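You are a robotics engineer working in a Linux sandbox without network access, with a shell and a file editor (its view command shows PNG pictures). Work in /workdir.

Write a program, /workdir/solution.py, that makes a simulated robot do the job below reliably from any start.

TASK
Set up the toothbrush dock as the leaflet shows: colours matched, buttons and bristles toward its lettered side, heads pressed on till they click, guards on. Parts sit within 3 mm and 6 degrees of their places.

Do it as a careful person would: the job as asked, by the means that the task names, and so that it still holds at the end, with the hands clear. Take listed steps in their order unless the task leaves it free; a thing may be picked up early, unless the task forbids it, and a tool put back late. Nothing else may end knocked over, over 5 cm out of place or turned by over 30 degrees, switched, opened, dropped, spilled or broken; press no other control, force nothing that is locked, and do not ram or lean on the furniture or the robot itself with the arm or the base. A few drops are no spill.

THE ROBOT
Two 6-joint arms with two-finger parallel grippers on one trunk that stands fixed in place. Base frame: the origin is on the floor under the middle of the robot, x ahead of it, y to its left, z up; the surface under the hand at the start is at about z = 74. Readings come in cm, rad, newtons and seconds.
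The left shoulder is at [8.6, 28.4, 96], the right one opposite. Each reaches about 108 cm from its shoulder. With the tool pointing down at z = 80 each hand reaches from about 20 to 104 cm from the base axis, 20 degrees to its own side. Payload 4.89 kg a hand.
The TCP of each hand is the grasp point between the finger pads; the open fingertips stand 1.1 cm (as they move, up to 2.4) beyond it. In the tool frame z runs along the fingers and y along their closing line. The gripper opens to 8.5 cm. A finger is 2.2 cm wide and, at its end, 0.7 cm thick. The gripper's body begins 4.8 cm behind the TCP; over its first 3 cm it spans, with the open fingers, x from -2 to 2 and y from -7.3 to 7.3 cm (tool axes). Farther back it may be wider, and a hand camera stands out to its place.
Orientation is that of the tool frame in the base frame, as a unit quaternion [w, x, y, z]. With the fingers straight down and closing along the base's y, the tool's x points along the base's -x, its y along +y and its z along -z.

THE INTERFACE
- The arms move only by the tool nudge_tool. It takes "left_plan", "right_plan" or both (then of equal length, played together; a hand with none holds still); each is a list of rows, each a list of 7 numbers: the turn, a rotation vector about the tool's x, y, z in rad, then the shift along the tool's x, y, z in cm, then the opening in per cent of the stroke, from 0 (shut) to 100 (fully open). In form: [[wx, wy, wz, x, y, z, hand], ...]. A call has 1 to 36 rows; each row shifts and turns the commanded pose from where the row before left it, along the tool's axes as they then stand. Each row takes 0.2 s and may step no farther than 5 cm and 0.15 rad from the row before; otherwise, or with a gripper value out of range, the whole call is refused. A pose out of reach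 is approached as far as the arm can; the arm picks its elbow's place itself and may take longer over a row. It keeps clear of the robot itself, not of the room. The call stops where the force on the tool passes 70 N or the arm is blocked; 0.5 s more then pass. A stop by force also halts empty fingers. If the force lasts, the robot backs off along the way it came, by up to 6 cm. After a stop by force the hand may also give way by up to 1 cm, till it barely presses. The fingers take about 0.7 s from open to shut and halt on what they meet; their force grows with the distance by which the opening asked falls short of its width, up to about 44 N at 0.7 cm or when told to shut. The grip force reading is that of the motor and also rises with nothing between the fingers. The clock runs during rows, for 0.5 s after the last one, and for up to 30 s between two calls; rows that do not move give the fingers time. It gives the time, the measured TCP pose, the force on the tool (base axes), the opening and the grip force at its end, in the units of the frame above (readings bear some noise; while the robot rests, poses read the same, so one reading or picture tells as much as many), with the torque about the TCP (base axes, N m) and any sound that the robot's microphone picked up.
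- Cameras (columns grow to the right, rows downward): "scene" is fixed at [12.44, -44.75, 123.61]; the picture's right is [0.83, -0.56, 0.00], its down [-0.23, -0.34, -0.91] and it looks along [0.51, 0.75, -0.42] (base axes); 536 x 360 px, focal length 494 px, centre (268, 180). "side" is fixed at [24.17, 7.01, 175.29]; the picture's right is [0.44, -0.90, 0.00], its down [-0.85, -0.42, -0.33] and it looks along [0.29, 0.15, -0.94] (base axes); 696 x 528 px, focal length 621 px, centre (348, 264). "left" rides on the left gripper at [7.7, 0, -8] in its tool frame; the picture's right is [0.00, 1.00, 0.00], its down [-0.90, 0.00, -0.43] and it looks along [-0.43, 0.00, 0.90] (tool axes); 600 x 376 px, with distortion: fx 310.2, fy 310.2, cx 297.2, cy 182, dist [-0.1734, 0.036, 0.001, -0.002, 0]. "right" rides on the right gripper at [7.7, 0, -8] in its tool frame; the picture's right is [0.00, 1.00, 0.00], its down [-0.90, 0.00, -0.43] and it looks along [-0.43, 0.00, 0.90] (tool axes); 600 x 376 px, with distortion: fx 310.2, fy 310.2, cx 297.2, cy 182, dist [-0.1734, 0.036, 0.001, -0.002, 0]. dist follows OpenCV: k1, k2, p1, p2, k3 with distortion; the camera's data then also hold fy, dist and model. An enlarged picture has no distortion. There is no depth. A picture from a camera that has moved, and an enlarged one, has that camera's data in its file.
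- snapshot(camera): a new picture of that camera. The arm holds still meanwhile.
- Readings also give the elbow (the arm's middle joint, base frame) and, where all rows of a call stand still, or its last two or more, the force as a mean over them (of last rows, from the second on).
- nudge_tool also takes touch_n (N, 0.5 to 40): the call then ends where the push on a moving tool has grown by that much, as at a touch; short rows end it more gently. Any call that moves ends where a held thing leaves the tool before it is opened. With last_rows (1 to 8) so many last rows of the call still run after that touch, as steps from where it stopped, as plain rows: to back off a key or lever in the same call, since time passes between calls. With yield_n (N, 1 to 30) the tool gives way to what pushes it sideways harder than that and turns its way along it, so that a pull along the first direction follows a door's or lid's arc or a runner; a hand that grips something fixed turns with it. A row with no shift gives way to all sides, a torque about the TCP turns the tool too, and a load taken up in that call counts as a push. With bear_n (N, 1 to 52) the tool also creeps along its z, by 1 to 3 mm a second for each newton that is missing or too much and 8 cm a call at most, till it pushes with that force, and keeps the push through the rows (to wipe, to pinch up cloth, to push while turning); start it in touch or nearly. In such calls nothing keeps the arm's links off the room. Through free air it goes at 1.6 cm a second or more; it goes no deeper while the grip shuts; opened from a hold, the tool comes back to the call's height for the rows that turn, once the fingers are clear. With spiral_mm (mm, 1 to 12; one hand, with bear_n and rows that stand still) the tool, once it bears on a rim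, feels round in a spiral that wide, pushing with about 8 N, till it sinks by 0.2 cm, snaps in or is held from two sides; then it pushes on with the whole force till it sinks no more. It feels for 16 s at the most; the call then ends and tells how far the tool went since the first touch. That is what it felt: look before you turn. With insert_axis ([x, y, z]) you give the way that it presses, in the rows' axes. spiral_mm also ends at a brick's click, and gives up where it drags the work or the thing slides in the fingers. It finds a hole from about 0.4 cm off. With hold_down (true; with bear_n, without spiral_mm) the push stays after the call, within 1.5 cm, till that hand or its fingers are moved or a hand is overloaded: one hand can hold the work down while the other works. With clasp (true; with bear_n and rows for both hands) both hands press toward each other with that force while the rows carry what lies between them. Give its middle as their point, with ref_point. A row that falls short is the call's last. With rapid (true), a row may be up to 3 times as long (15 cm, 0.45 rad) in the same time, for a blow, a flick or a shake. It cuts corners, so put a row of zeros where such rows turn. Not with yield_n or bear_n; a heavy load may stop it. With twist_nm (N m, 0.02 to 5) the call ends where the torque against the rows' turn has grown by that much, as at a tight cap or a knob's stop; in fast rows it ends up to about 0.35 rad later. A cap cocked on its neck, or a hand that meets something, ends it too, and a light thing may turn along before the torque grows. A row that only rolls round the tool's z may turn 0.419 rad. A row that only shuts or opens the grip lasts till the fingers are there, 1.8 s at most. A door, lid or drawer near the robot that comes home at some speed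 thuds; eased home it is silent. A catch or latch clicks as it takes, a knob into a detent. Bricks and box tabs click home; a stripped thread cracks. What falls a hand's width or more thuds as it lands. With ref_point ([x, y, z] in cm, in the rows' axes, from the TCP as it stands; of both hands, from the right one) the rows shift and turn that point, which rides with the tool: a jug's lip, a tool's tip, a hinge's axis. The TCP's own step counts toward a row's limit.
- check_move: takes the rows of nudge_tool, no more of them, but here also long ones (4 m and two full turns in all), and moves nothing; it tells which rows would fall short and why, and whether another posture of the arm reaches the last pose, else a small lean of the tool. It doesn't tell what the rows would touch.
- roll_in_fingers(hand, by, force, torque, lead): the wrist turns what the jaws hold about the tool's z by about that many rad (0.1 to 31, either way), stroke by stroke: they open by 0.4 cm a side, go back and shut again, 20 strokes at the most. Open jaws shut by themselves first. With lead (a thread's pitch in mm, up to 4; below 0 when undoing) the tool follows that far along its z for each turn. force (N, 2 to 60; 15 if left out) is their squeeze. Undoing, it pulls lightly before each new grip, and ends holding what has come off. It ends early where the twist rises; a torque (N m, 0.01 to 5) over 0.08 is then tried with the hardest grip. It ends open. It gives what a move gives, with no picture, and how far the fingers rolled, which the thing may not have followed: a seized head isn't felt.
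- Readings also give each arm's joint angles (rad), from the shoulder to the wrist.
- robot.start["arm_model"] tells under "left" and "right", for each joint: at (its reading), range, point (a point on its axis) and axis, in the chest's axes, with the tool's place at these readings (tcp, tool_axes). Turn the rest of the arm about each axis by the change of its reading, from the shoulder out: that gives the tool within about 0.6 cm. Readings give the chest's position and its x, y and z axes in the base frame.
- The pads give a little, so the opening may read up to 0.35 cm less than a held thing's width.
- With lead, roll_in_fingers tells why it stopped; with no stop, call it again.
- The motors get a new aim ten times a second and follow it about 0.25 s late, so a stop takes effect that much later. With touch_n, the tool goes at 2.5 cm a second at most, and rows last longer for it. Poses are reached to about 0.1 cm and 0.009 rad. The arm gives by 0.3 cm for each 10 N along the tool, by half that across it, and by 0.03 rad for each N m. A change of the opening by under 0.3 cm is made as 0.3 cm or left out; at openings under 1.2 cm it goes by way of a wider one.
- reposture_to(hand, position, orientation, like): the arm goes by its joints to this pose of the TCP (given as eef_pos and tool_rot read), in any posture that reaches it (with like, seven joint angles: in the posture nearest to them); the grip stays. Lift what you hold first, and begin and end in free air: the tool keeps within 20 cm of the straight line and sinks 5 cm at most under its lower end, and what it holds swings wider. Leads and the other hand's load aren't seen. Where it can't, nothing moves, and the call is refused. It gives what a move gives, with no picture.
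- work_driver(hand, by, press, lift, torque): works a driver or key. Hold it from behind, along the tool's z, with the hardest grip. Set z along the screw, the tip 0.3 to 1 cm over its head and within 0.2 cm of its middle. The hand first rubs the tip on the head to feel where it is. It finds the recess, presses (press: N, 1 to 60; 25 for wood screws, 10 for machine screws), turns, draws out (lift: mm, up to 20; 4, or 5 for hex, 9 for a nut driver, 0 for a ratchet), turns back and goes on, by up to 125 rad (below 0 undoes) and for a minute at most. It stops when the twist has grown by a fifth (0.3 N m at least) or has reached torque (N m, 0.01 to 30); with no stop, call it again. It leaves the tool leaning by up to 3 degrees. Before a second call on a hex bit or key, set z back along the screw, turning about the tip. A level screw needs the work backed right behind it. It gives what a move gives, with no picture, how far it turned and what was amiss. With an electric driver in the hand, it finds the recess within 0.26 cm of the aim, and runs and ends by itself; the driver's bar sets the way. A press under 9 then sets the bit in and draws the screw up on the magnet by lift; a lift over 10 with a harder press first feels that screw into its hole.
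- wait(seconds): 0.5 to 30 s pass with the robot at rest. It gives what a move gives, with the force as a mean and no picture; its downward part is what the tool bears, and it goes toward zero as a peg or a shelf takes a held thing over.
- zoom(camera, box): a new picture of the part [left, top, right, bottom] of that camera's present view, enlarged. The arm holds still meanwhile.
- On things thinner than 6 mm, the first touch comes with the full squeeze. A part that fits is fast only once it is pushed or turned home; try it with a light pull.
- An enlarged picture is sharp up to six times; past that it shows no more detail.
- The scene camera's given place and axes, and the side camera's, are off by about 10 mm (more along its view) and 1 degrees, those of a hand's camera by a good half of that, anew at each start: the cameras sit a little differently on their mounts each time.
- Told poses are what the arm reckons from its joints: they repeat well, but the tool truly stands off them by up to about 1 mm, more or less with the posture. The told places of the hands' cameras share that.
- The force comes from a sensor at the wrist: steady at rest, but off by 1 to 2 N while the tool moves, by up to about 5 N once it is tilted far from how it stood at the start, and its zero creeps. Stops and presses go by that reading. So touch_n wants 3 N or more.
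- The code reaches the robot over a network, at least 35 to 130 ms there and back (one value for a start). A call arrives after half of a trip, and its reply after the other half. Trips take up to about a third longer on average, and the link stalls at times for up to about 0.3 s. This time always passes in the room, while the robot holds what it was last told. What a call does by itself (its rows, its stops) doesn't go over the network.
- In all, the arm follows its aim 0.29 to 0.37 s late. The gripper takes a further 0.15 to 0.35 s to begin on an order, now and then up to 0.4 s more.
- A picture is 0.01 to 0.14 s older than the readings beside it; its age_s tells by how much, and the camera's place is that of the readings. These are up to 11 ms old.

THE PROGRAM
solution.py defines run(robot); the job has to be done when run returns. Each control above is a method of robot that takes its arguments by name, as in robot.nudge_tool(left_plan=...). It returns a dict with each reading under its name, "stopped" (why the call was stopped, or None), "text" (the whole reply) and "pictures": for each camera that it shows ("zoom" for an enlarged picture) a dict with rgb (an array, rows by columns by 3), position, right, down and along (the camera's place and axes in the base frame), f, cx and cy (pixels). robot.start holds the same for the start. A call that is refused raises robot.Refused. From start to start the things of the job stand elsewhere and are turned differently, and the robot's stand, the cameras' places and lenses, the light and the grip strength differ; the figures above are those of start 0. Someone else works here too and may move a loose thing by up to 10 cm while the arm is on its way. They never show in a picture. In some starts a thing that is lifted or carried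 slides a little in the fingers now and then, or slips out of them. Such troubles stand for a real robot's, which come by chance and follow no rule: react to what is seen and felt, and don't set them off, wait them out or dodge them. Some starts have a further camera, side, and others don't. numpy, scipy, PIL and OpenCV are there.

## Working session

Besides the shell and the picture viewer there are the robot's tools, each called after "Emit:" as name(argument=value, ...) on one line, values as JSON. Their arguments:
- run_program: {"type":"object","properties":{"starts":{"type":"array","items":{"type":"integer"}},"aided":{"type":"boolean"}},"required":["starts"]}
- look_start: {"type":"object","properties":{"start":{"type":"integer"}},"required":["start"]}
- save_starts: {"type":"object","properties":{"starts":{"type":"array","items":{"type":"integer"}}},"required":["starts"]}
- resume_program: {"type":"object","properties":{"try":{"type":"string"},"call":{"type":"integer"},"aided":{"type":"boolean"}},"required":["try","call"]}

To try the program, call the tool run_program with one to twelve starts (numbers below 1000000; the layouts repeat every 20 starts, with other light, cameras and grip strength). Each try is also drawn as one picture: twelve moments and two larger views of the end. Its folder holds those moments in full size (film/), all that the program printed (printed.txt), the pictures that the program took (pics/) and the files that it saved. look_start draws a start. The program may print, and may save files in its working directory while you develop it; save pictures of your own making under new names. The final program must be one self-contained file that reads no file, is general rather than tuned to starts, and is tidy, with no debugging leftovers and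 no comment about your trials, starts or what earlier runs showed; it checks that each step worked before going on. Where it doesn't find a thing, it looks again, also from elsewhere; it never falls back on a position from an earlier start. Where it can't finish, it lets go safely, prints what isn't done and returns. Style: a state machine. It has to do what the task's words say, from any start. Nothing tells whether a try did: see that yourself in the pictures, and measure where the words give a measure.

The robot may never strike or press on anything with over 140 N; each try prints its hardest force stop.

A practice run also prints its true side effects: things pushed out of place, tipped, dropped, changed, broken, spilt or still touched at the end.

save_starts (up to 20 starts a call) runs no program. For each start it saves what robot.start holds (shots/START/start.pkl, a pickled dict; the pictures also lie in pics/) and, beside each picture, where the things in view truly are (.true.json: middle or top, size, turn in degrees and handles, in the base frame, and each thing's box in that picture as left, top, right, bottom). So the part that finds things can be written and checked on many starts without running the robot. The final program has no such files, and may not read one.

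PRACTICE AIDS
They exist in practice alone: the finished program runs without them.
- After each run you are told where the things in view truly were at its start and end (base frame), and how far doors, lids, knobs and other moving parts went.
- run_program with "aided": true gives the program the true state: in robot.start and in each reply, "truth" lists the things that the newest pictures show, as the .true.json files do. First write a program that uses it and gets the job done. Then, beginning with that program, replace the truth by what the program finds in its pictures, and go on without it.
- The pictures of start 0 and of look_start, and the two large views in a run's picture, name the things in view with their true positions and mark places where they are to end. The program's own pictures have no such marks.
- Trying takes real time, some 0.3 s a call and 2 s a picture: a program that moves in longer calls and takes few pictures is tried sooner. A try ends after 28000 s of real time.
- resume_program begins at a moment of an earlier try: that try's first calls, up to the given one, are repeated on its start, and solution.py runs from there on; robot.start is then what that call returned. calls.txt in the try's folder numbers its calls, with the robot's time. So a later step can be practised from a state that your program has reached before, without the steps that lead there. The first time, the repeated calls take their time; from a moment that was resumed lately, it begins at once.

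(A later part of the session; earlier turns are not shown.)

View /workdir/runs/040_start115/film.png

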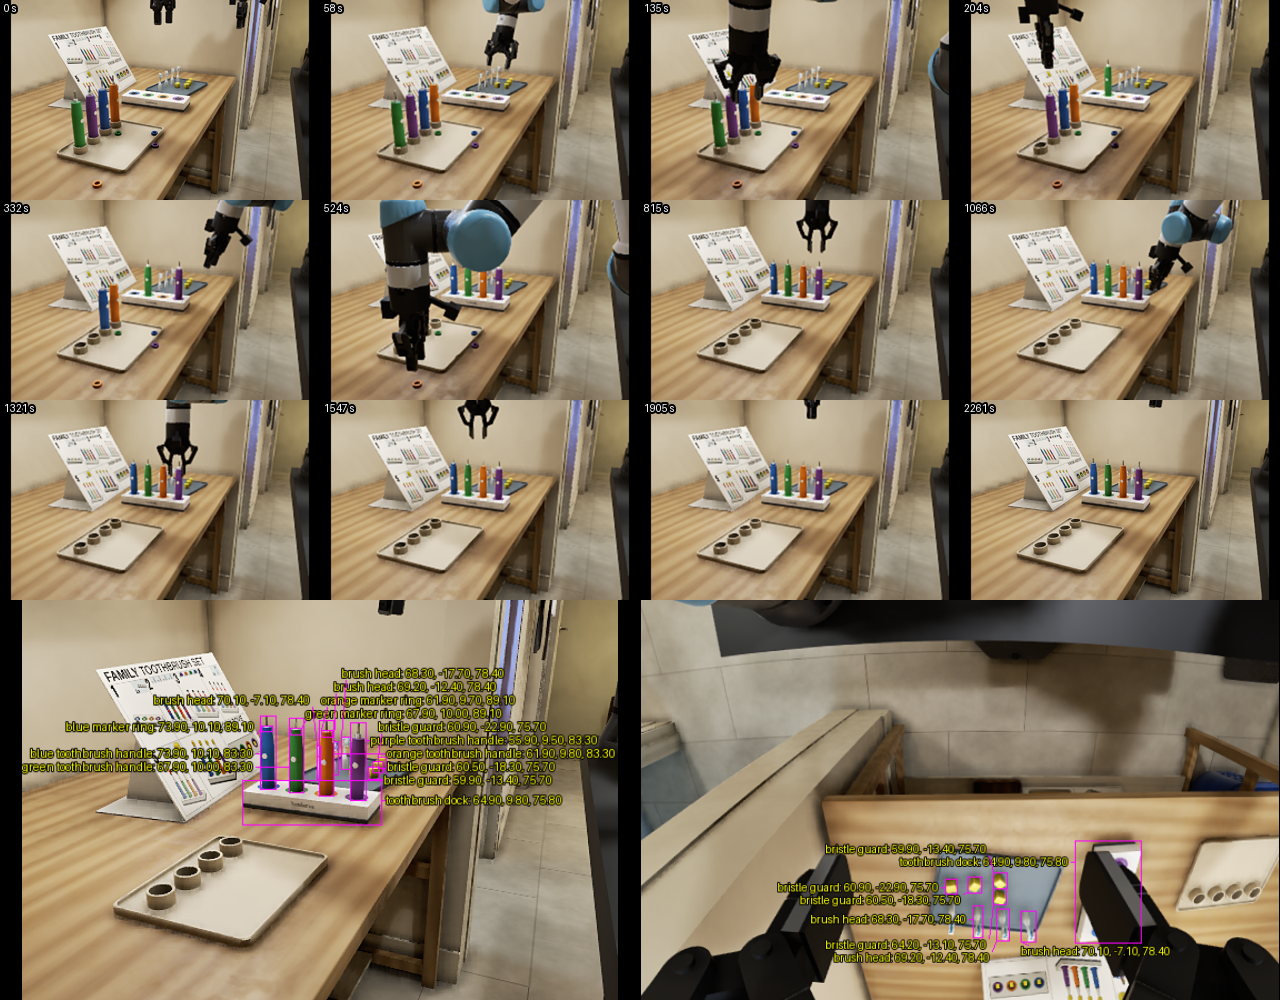

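Emit:
run_program(starts=[116,117,118,119,120,121,122,123], aided=false)

```text
start 116: the program ran to its end; ended at 1241 s after 568 calls; force stops 0; side effects: none; picture: runs/041_start116/film.png
truly, at the start (base frame, cm): toothbrush dock middle [65.5, 18.8, 75.8], turned 127.0 degrees; blue toothbrush handle middle [67.8, 44.7, 82.7], turned -90.0 degrees; blue marker ring middle [61.1, 33.9, 74.4], turned -161.0 degrees; bristle guard middle [63.8, -2.3, 75.7], turned 133.0 degrees; green toothbrush handle middle [67.8, 55.9, 82.7], turned -90.0 degrees; green marker ring middle [54.8, 48.9, 75.0], turned -146.0 degrees; bristle guard middle [58.3, -1.3, 75.7], turned -168.0 degrees; orange toothbrush handle middle [67.8, 39.1, 82.7], turned -90.0 degrees; orange marker ring middle [47.6, 55.5, 74.4], turned -12.0 degrees; bristle guard middle [64.6, -18.5, 75.7], turned -21.0 degrees; purple toothbrush handle middle [67.8, 50.3, 82.7], turned -90.0 degrees; purple marker ring middle [63.5, 40.2, 75.0], turned -160.0 degrees; bristle guard middle [63.8, -12.2, 75.7], turned -84.0 degrees; brush head middle [67.7, -1.1, 78.4], turned -86.0 degrees; brush head middle [68.1, -6.5, 78.4], turned -86.0 degrees; brush head middle [68.5, -11.8, 78.4], turned -86.0 degrees
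truly, at the end (base frame, cm): toothbrush dock middle [65.5, 18.8, 75.8], turned 127.0 degrees; blue toothbrush handle middle [71.0, 11.6, 83.3], turned 127.0 degrees; blue marker ring middle [70.9, 11.7, 89.1], turned -79.0 degrees; bristle guard middle [67.7, 16.7, 96.2], turned 127.0 degrees; green toothbrush handle middle [67.4, 16.4, 83.3], turned 127.0 degrees; green marker ring middle [67.4, 16.4, 89.1], turned -154.0 degrees; bristle guard middle [71.3, 11.9, 96.2], turned 127.0 degrees; orange toothbrush handle middle [63.7, 21.2, 83.3], turned 127.0 degrees; orange marker ring middle [63.7, 21.2, 89.1], turned -5.0 degrees; bristle guard middle [64.1, 21.5, 96.2], turned -53.0 degrees; purple toothbrush handle middle [60.0, 26.0, 83.3], turned 127.0 degrees; purple marker ring middle [60.0, 26.0, 89.1], turned -168.0 degrees; bristle guard middle [60.3, 26.2, 96.2], turned -53.0 degrees; brush head middle [67.5, 16.5, 93.3], turned 127.0 degrees; brush head middle [71.1, 11.8, 93.3], turned 127.0 degrees; brush head middle [63.9, 21.4, 93.3], turned 127.0 degrees

start 117: the program ran to its end; ended at 1612 s after 691 calls; force stops 0; side effects: none; picture: runs/041_start117/film.png
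truly, at the start (base frame, cm): toothbrush dock middle [57.6, 20.1, 75.8], turned 23.0 degrees; blue toothbrush handle middle [67.7, 44.6, 82.7], turned -90.0 degrees; blue marker ring middle [56.3, 40.7, 75.0], turned 76.0 degrees; bristle guard middle [53.8, 5.6, 75.0], turned -141.0 degrees; green toothbrush handle middle [67.7, 55.8, 82.7], turned -90.0 degrees; green marker ring middle [62.7, 33.8, 74.4], turned 37.0 degrees; bristle guard middle [65.1, -18.2, 75.7], turned -27.0 degrees; orange toothbrush handle middle [67.7, 39.0, 82.7], turned -90.0 degrees; orange marker ring middle [60.7, 58.4, 75.0], turned 137.0 degrees; bristle guard middle [57.0, -15.5, 75.7], turned 125.0 degrees; purple toothbrush handle middle [67.7, 50.2, 82.7], turned -90.0 degrees; purple marker ring middle [59.9, 45.6, 75.0], turned -78.0 degrees; bristle guard middle [60.5, -3.0, 75.7], turned -16.0 degrees; brush head middle [70.0, -2.7, 78.4], turned -96.0 degrees; brush head middle [69.5, -8.0, 78.4], turned -96.0 degrees; brush head middle [69.0, -13.4, 78.4], turned -96.0 degrees
truly, at the end (base frame, cm): toothbrush dock middle [57.6, 20.1, 75.8], turned 24.0 degrees; blue toothbrush handle middle [49.4, 16.5, 83.3], turned 23.0 degrees; blue marker ring middle [49.4, 16.5, 89.1], turned 54.0 degrees; bristle guard middle [54.9, 18.6, 96.2], turned 24.0 degrees; green toothbrush handle middle [54.8, 18.9, 83.3], turned 24.0 degrees; green marker ring middle [54.8, 18.9, 89.1], turned 121.0 degrees; bristle guard middle [66.0, 23.4, 96.1], turned 24.0 degrees; orange toothbrush handle middle [60.3, 21.2, 83.3], turned 23.0 degrees; orange marker ring middle [60.3, 21.3, 89.1], turned 25.0 degrees; bristle guard middle [49.5, 16.2, 96.2], turned 24.0 degrees; purple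 toothbrush handle middle [65.9, 23.7, 83.3], turned 23.0 degrees; purple marker ring middle [65.9, 23.7, 89.1], turned -84.0 degrees; bristle guard middle [60.5, 20.9, 96.2], turned 23.0 degrees; brush head middle [60.4, 21.1, 93.3], turned 24.0 degrees; brush head middle [54.9, 18.7, 93.3], turned 24.0 degrees; brush head middle [66.0, 23.5, 93.3], turned 24.0 degrees
carry: stopped in row 16 (left hand): the held thing left the tool; the commanded pose is now the measured one
approach: the guard is not where it was

start 118: the program ran to its end; ended at 3293 s after 1407 calls; force stops 0; side effects: none; picture: runs/041_start118/film.png
truly, at the start (base frame, cm): toothbrush dock middle [52.8, 10.0, 75.8], turned 32.0 degrees; blue toothbrush handle middle [57.8, 34.7, 82.7], turned -90.0 degrees; blue marker ring middle [53.2, 31.3, 75.0], turned 30.0 degrees; bristle guard middle [50.1, -17.5, 75.7], turned -121.0 degrees; green toothbrush handle middle [57.8, 45.9, 82.7], turned -90.0 degrees; green marker ring middle [52.0, 27.0, 75.0], turned -171.0 degrees; bristle guard middle [53.5, -27.5, 75.7], turned -55.0 degrees; orange toothbrush handle middle [57.8, 29.1, 82.7], turned -90.0 degrees; orange marker ring middle [46.7, 53.0, 74.4], turned -4.0 degrees; bristle guard middle [45.1, -19.2, 75.7], turned -28.0 degrees; purple toothbrush handle middle [57.8, 40.3, 82.7], turned -90.0 degrees; purple marker ring middle [46.0, 30.3, 75.0], turned 80.0 degrees; bristle guard middle [45.4, -24.4, 75.7], turned 25.0 degrees; brush head middle [56.7, -11.9, 78.4], turned -85.0 degrees; brush head middle [57.2, -17.3, 78.4], turned -85.0 degrees; brush head middle [57.7, -22.7, 78.4], turned -85.0 degrees
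truly, at the end (base frame, cm): toothbrush dock middle [52.8, 10.0, 75.8], turned 32.0 degrees; blue toothbrush handle middle [45.1, 5.2, 83.3], turned 31.0 degrees; blue marker ring middle [45.1, 5.2, 89.1], turned 46.0 degrees; bristle guard middle [45.3, 5.0, 96.1], turned -148.0 degrees; green toothbrush handle middle [50.3, 8.5, 83.3], turned 19.0 degrees; green marker ring middle [50.3, 8.5, 89.1], turned -130.0 degrees; bristle guard middle [60.7, 14.3, 96.1], turned 32.0 degrees; orange toothbrush handle middle [55.4, 11.6, 83.3], turned 31.0 degrees; orange marker ring middle [55.4, 11.6, 89.1], turned -48.0 degrees; bristle guard middle [44.4, -18.8, 75.9], turned 5.0 degrees; purple toothbrush handle middle [60.5, 14.8, 83.3], turned 32.0 degrees; purple marker ring middle [60.5, 14.7, 89.1], turned 101.0 degrees; bristle guard middle [55.5, 11.2, 96.1], turned 32.0 degrees; brush head middle [50.4, 8.3, 93.3], turned 20.0 degrees; brush head middle [55.5, 11.4, 93.3], turned 32.0 degrees; brush head middle [45.2, 5.1, 93.3], turned 32.0 degrees
pick: the fingers did not close on the purple ring
carry: stopped in row 15 (left hand): the held thing left the tool; the commanded pose is now the measured one
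pick: the fingers did not close on the head
approach: there is no clear way
pick: the fingers did not close on the head
take_stock: it found no way there; nothing moved
approach: the guard is not where it was
take_stock: no guard is found
take_stock: no guard is found
reconsider: no guard can be grasped
approach: stopped in row 24 (left hand): the force on the tool changed by as much as was asked; the commanded pose now lies on the row's line, as far along as the tool got
approach: stopped in row 3 (left hand): the force on the tool changed by as much as was asked; the commanded pose now lies on the row's line, as far along as the tool got
approach: there is no clear way
reconsider: no guard can be grasped
pick: the fingers did not close on the guard
survey: the arm fell short
take_stock: no guard is found
take_stock: no guard is found
Not done: the guard at the green socket is not in its place.

start 119: the program ran to its end; ended at 5957 s after 1835 calls; force stops 0; side effects: brush head on the floor; picture: runs/041_start119/film.png
truly, at the start (base frame, cm): toothbrush dock middle [66.3, 20.4, 75.8], turned 7.0 degrees; blue toothbrush handle middle [67.8, 49.7, 82.7], turned -90.0 degrees; blue marker ring middle [61.5, 48.5, 75.0], turned 9.0 degrees; bristle guard middle [59.2, -7.0, 75.7], turned 3.0 degrees; green toothbrush handle middle [67.8, 60.9, 82.7], turned -90.0 degrees; green marker ring middle [67.6, 38.7, 74.4], turned 47.0 degrees; bristle guard middle [57.8, -1.9, 75.7], turned -87.0 degrees; orange toothbrush handle middle [67.8, 44.1, 82.7], turned -90.0 degrees; orange marker ring middle [54.3, 67.8, 74.4], turned 42.0 degrees; bristle guard middle [70.6, 3.3, 75.7], turned -99.0 degrees; purple toothbrush handle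 middle [67.8, 55.3, 82.7], turned -90.0 degrees; purple marker ring middle [54.9, 46.1, 75.0], turned 150.0 degrees; bristle guard middle [62.5, 0.9, 75.7], turned -138.0 degrees; brush head middle [66.9, 3.9, 78.4], turned -87.0 degrees; brush head middle [67.1, -1.5, 78.4], turned -87.0 degrees; brush head middle [67.4, -6.9, 78.4], turned -87.0 degrees
truly, at the end (base frame, cm): toothbrush dock middle [66.3, 20.4, 75.8], turned 7.0 degrees; blue toothbrush handle middle [57.3, 19.2, 83.3], turned 7.0 degrees; blue marker ring middle [57.4, 19.2, 89.1], turned -20.0 degrees; bristle guard middle [59.2, -7.0, 75.7], turned 3.0 degrees; green toothbrush handle middle [63.4, 19.9, 83.3], turned 8.0 degrees; green marker ring middle [63.4, 19.9, 89.1], turned 114.0 degrees; bristle guard middle [57.8, -1.9, 75.7], turned -87.0 degrees; orange toothbrush handle middle [69.3, 20.7, 83.3], turned 6.0 degrees; orange marker ring middle [69.3, 20.8, 89.1], turned -11.0 degrees; bristle guard middle [70.6, 3.3, 75.7], turned -99.0 degrees; purple toothbrush handle middle [75.2, 21.6, 83.3], turned 7.0 degrees; purple marker ring middle [75.2, 21.6, 89.1], turned 142.0 degrees; bristle guard middle [62.5, 0.9, 75.7], turned -138.0 degrees; brush head middle [63.4, 19.8, 93.3], turned 7.0 degrees; brush head middle [69.4, 20.5, 93.3], turned 7.0 degrees; brush head middle [75.2, 21.4, 93.3], turned 7.0 degrees
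carry: stopped in row 24 (left hand): the held thing left the tool; the commanded pose is now the measured one
pick: stopped in row 8 (left hand): the held thing left the tool; the commanded pose is now the measured one
carry: stopped in row 17 (left hand): the held thing left the tool; the commanded pose is now the measured one
carry: stopped in row 29 (left hand): the held thing left the tool; the commanded pose is now the measured one
take_stock: no head is found
take_stock: no head is found
take_stock: no head is found
take_stock: no head is found
take_stock: no head is found
take_stock: no head is found
take_stock: no head is found
take_stock: no head is found
take_stock: no head is found
take_stock: no head is found
take_stock: no head is found
take_stock: no head is found
take_stock: no head is found
take_stock: no head is found
Not done: the guard at the blue socket is not in its place.
Not done: the guard at the green socket is not in its place.
Not done: the guard at the orange socket is not in its place.
Not done: the guard at the purple socket is not in its place.
Not done: the head at the blue socket is not in its place.

start 120: the program ran to its end; ended at 1228 s after 546 calls; force stops 0; side effects: none; picture: runs/041_start120/film.png
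truly, at the start (base frame, cm): toothbrush dock middle [53.1, 22.4, 75.8], turned -3.0 degrees; blue toothbrush handle middle [59.2, 48.6, 82.7], turned -96.0 degrees; blue marker ring middle [46.8, 53.5, 75.0], turned -128.0 degrees; bristle guard middle [60.2, -3.5, 75.7], turned -143.0 degrees; green toothbrush handle middle [60.3, 59.7, 82.7], turned -96.0 degrees; green marker ring middle [55.9, 53.3, 75.0], turned -102.0 degrees; bristle guard middle [51.9, 2.5, 75.7], turned 1.0 degrees; orange toothbrush handle middle [58.6, 43.0, 82.7], turned -96.0 degrees; orange marker ring middle [58.3, 71.8, 74.4], turned -109.0 degrees; bristle guard middle [55.1, -5.6, 75.7], turned -168.0 degrees; purple toothbrush handle middle [59.7, 54.2, 82.7], turned -96.0 degrees; purple marker ring middle [51.5, 52.8, 75.0], turned 138.0 degrees; bristle guard middle [60.1, 2.9, 75.7], turned -58.0 degrees; brush head middle [64.5, 3.7, 78.4], turned -89.0 degrees; brush head middle [64.7, -1.7, 78.4], turned -89.0 degrees; brush head middle [64.8, -7.1, 78.4], turned -89.0 degrees
truly, at the end (base frame, cm): toothbrush dock middle [53.1, 22.4, 75.8], turned -3.0 degrees; blue toothbrush handle middle [44.1, 22.9, 83.3], turned -4.0 degrees; blue marker ring middle [44.1, 22.9, 89.1], turned -132.0 degrees; bristle guard middle [44.1, 22.5, 96.2], turned 176.0 degrees; green toothbrush handle middle [50.1, 22.6, 83.3], turned -4.0 degrees; green marker ring middle [50.0, 22.6, 89.1], turned -106.0 degrees; bristle guard middle [50.1, 22.1, 96.2], turned -3.0 degrees; orange toothbrush handle middle [56.1, 22.3, 83.3], turned -4.0 degrees; orange marker ring middle [56.1, 22.3, 89.1], turned 172.0 degrees; bristle guard middle [62.1, 21.6, 96.1], turned 176.0 degrees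; purple toothbrush handle middle [62.1, 22.0, 83.3], turned -3.0 degrees; purple marker ring middle [62.1, 22.0, 89.1], turned 134.0 degrees; bristle guard middle [56.1, 21.8, 96.2], turned -3.0 degrees; brush head middle [62.1, 21.8, 93.3], turned -3.0 degrees; brush head middle [44.1, 22.7, 93.3], turned -3.0 degrees; brush head middle [50.1, 22.4, 93.3], turned -3.0 degrees

start 121: the program ran to its end; ended at 1215 s after 547 calls; force stops 0; side effects: none; picture: runs/041_start121/film.png
truly, at the start (base frame, cm): toothbrush dock middle [54.1, 24.0, 75.8], turned -180.0 degrees; blue toothbrush handle middle [62.8, 39.7, 82.7], turned -90.0 degrees; blue marker ring middle [52.4, 44.4, 75.0], turned -69.0 degrees; bristle guard middle [54.6, -24.9, 75.7], turned 50.0 degrees; green toothbrush handle middle [62.8, 50.9, 82.7], turned -90.0 degrees; green marker ring middle [58.6, 39.8, 75.0], turned -85.0 degrees; bristle guard middle [53.0, -6.1, 75.7], turned -127.0 degrees; orange toothbrush handle middle [62.8, 34.1, 82.7], turned -90.0 degrees; orange marker ring middle [57.2, 60.9, 74.4], turned -65.0 degrees; bristle guard middle [50.1, -21.4, 75.7], turned 165.0 degrees; purple toothbrush handle middle [62.8, 45.3, 82.7], turned -90.0 degrees; purple marker ring middle [50.4, 38.3, 75.0], turned 175.0 degrees; bristle guard middle [51.1, -10.0, 75.7], turned 162.0 degrees; brush head middle [64.2, -7.2, 78.4], turned -96.0 degrees; brush head middle [63.6, -12.5, 78.4], turned -96.0 degrees; brush head middle [63.1, -17.9, 78.4], turned -96.0 degrees
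truly, at the end (base frame, cm): toothbrush dock middle [54.1, 24.0, 75.8], turned -180.0 degrees; blue toothbrush handle middle [63.1, 24.0, 83.3], turned 180.0 degrees; blue marker ring middle [63.1, 24.0, 89.1], turned -69.0 degrees; bristle guard middle [57.1, 24.4, 96.2], turned 180.0 degrees; green toothbrush handle middle [57.0, 24.0, 83.3], turned 180.0 degrees; green marker ring middle [57.0, 24.0, 89.1], turned -85.0 degrees; bristle guard middle [51.0, 24.3, 96.1], turned 180.0 degrees; orange toothbrush handle middle [51.0, 23.9, 83.3], turned 178.0 degrees; orange marker ring middle [51.0, 23.9, 89.1], turned -50.0 degrees; bristle guard middle [63.1, 24.4, 96.2], turned -180.0 degrees; purple toothbrush handle middle [45.1, 24.0, 83.3], turned -179.0 degrees; purple marker ring middle [45.1, 24.0, 89.1], turned 176.0 degrees; bristle guard middle [45.1, 24.3, 96.2], turned -180.0 degrees; brush head middle [45.1, 24.2, 93.3], turned 180.0 degrees; brush head middle [51.0, 24.1, 93.3], turned 180.0 degrees; brush head middle [57.0, 24.2, 93.3], turned 180.0 degrees

start 122: the program ran to its end; ended at 1396 s after 625 calls; force stops 0; side effects: none; picture: runs/041_start122/film.png
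truly, at the start (base frame, cm): toothbrush dock middle [68.0, 19.6, 75.8], turned 138.0 degrees; blue toothbrush handle middle [72.8, 44.7, 82.7], turned -90.0 degrees; blue marker ring middle [68.5, 57.1, 75.0], turned -165.0 degrees; bristle guard middle [58.2, -9.1, 75.7], turned 95.0 degrees; green toothbrush handle middle [72.8, 55.9, 82.7], turned -90.0 degrees; green marker ring middle [67.4, 40.7, 75.0], turned -2.0 degrees; bristle guard middle [64.3, -18.5, 75.7], turned -120.0 degrees; orange toothbrush handle middle [72.8, 39.1, 82.7], turned -90.0 degrees; orange marker ring middle [55.4, 51.8, 74.4], turned 77.0 degrees; bristle guard middle [66.0, -4.7, 75.7], turned 23.0 degrees; purple toothbrush handle middle [72.8, 50.3, 82.7], turned -90.0 degrees; purple marker ring middle [69.0, 51.1, 75.0], turned -80.0 degrees; bristle guard middle [75.6, -4.5, 75.7], turned -74.0 degrees; brush head middle [72.3, -1.8, 78.4], turned -100.0 degrees; brush head middle [71.3, -7.1, 78.4], turned -100.0 degrees; brush head middle [70.4, -12.4, 78.4], turned -100.0 degrees
truly, at the end (base frame, cm): toothbrush dock middle [68.0, 19.6, 75.8], turned 138.0 degrees; blue toothbrush handle middle [74.7, 13.5, 83.3], turned 139.0 degrees; blue marker ring middle [74.7, 13.5, 89.1], turned -148.0 degrees; bristle guard middle [61.5, 25.9, 96.1], turned 138.0 degrees; green toothbrush handle middle [70.2, 17.5, 83.3], turned 137.0 degrees; green marker ring middle [70.2, 17.5, 89.1], turned -15.0 degrees; bristle guard middle [70.5, 17.8, 96.2], turned -42.0 degrees; orange toothbrush handle middle [65.8, 21.6, 83.3], turned 139.0 degrees; orange marker ring middle [65.8, 21.6, 89.1], turned 65.0 degrees; bristle guard middle [75.0, 13.8, 96.2], turned -42.0 degrees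; purple toothbrush handle middle [61.2, 25.6, 83.3], turned 139.0 degrees; purple marker ring middle [61.3, 25.6, 89.1], turned -88.0 degrees; bristle guard middle [66.1, 21.9, 96.2], turned -42.0 degrees; brush head middle [74.9, 13.7, 93.3], turned 138.0 degrees; brush head middle [70.4, 17.7, 93.3], turned 138.0 degrees; brush head middle [65.9, 21.8, 93.3], turned 138.0 degrees
pick: the fingers did not close on the purple ring

start 123: the program ran to its end; ended at 1252 s after 546 calls; force stops 0; side effects: none; picture: runs/041_start123/film.png
truly, at the start (base frame, cm): toothbrush dock middle [62.3, 19.3, 75.8], turned 33.0 degrees; blue toothbrush handle middle [62.2, 44.7, 82.7], turned -87.0 degrees; blue marker ring middle [50.4, 50.1, 75.0], turned -9.0 degrees; bristle guard middle [56.9, -5.1, 75.7], turned 117.0 degrees; green toothbrush handle middle [61.5, 55.9, 82.7], turned -87.0 degrees; green marker ring middle [62.4, 33.9, 74.4], turned 134.0 degrees; bristle guard middle [50.8, 0.6, 75.7], turned 119.0 degrees; orange toothbrush handle middle [62.5, 39.2, 82.7], turned -87.0 degrees; orange marker ring middle [54.9, 52.3, 75.0], turned -46.0 degrees; bristle guard middle [53.1, -11.3, 75.7], turned -84.0 degrees; purple toothbrush handle middle [61.9, 50.3, 82.7], turned -87.0 degrees; purple marker ring middle [50.6, 41.4, 75.0], turned -163.0 degrees; bristle guard middle [53.0, -6.1, 75.7], turned 142.0 degrees; brush head middle [62.1, -1.4, 78.4], turned -90.0 degrees; brush head middle [62.1, -6.8, 78.4], turned -90.0 degrees; brush head middle [62.1, -12.2, 78.4], turned -90.0 degrees
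truly, at the end (base frame, cm): toothbrush dock middle [62.3, 19.3, 75.8], turned 33.0 degrees; blue toothbrush handle middle [54.7, 14.4, 83.3], turned 32.0 degrees; blue marker ring middle [54.8, 14.4, 89.1], turned -52.0 degrees; bristle guard middle [65.0, 20.6, 96.1], turned 33.0 degrees; green toothbrush handle middle [59.8, 17.7, 83.3], turned 32.0 degrees; green marker ring middle [59.8, 17.7, 89.1], turned -148.0 degrees; bristle guard middle [54.9, 14.1, 96.1], turned 33.0 degrees; orange toothbrush handle middle [64.9, 20.9, 83.3], turned 33.0 degrees; orange marker ring middle [65.0, 20.9, 89.1], turned -88.0 degrees; bristle guard middle [70.1, 23.7, 96.1], turned 32.0 degrees; purple toothbrush handle middle [69.9, 24.1, 83.3], turned 33.0 degrees; purple marker ring middle [70.0, 24.1, 89.1], turned -161.0 degrees; bristle guard middle [59.9, 17.4, 96.2], turned 32.0 degrees; brush head middle [70.0, 23.9, 93.3], turned 32.0 degrees; brush head middle [65.0, 20.7, 93.3], turned 33.0 degrees; brush head middle [54.9, 14.2, 93.3], turned 33.0 degrees
```

```bash
cd /workdir && ls && wc -l src/* && cat build.sh && ls runs | tail -20 && cat runs/041_start118/printed.txt | head -60 && echo ---- && cat runs/041_start119/printed.txt | head -60
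```

```text
__pycache__
build.sh
dev
m.png
m1.png
m_guard.png
m_handle.png
m_head.png
m_ring.png
mont.py
pics
runs
shots
solution.py
src
src_v1
src_v2
src_v3
src_v4
src_v5
src_v5drag
start0
summ.py
   82 src/a_geometry.py
  157 src/b_shapes.py
  216 src/d_arm.py
  406 src/e_vision.py
  156 src/f_survey.py
  130 src/g_plan.py
  234 src/h_bench.py
  481 src/i_job.py
 1862 total
#!/bin/bash
# build.sh [extra dev files] -> solution.py
cd /workdir; cat src/[a-z]_*.py "$@" > solution.py; cp solution.py dev/sol.py; python3 -m py_compile solution.py
036_start0
037_start0
038_start40
039_start40
040_start108
040_start109
040_start110
040_start111
040_start112
040_start113
040_start114
040_start115
041_start116
041_start117
041_start118
041_start119
041_start120
041_start121
041_start122
041_start123
pick: the fingers did not close on the purple ring
carry: stopped in row 15 (left hand): the held thing left the tool; the commanded pose is now the measured one
pick: the fingers did not close on the head
approach: there is no clear way
pick: the fingers did not close on the head
take_stock: it found no way there; nothing moved
approach: the guard is not where it was
take_stock: no guard is found
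take_stock: no guard is found
reconsider: no guard can be grasped
approach: stopped in row 24 (left hand): the force on the tool changed by as much as was asked; the commanded pose now lies on the row's line, as far along as the tool got
approach: stopped in row 3 (left hand): the force on the tool changed by as much as was asked; the commanded pose now lies on the row's line, as far along as the tool got
approach: there is no clear way
reconsider: no guard can be grasped
pick: the fingers did not close on the guard
survey: the arm fell short
take_stock: no guard is found
take_stock: no guard is found
Not done: the guard at the green socket is not in its place.
----
carry: stopped in row 24 (left hand): the held thing left the tool; the commanded pose is now the measured one
pick: stopped in row 8 (left hand): the held thing left the tool; the commanded pose is now the measured one
carry: stopped in row 17 (left hand): the held thing left the tool; the commanded pose is now the measured one
carry: stopped in row 29 (left hand): the held thing left the tool; the commanded pose is now the measured one
take_stock: no head is found
take_stock: no head is found
take_stock: no head is found
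take_stock: no head is found
take_stock: no head is found
take_stock: no head is found
take_stock: no head is found
take_stock: no head is found
take_stock: no head is found
take_stock: no head is found
take_stock: no head is found
take_stock: no head is found
take_stock: no head is found
take_stock: no head is found
Not done: the guard at the blue socket is not in its place.
Not done: the guard at the green socket is not in its place.
Not done: the guard at the orange socket is not in its place.
Not done: the guard at the purple socket is not in its place.
Not done: the head at the blue socket is not in its place.
```

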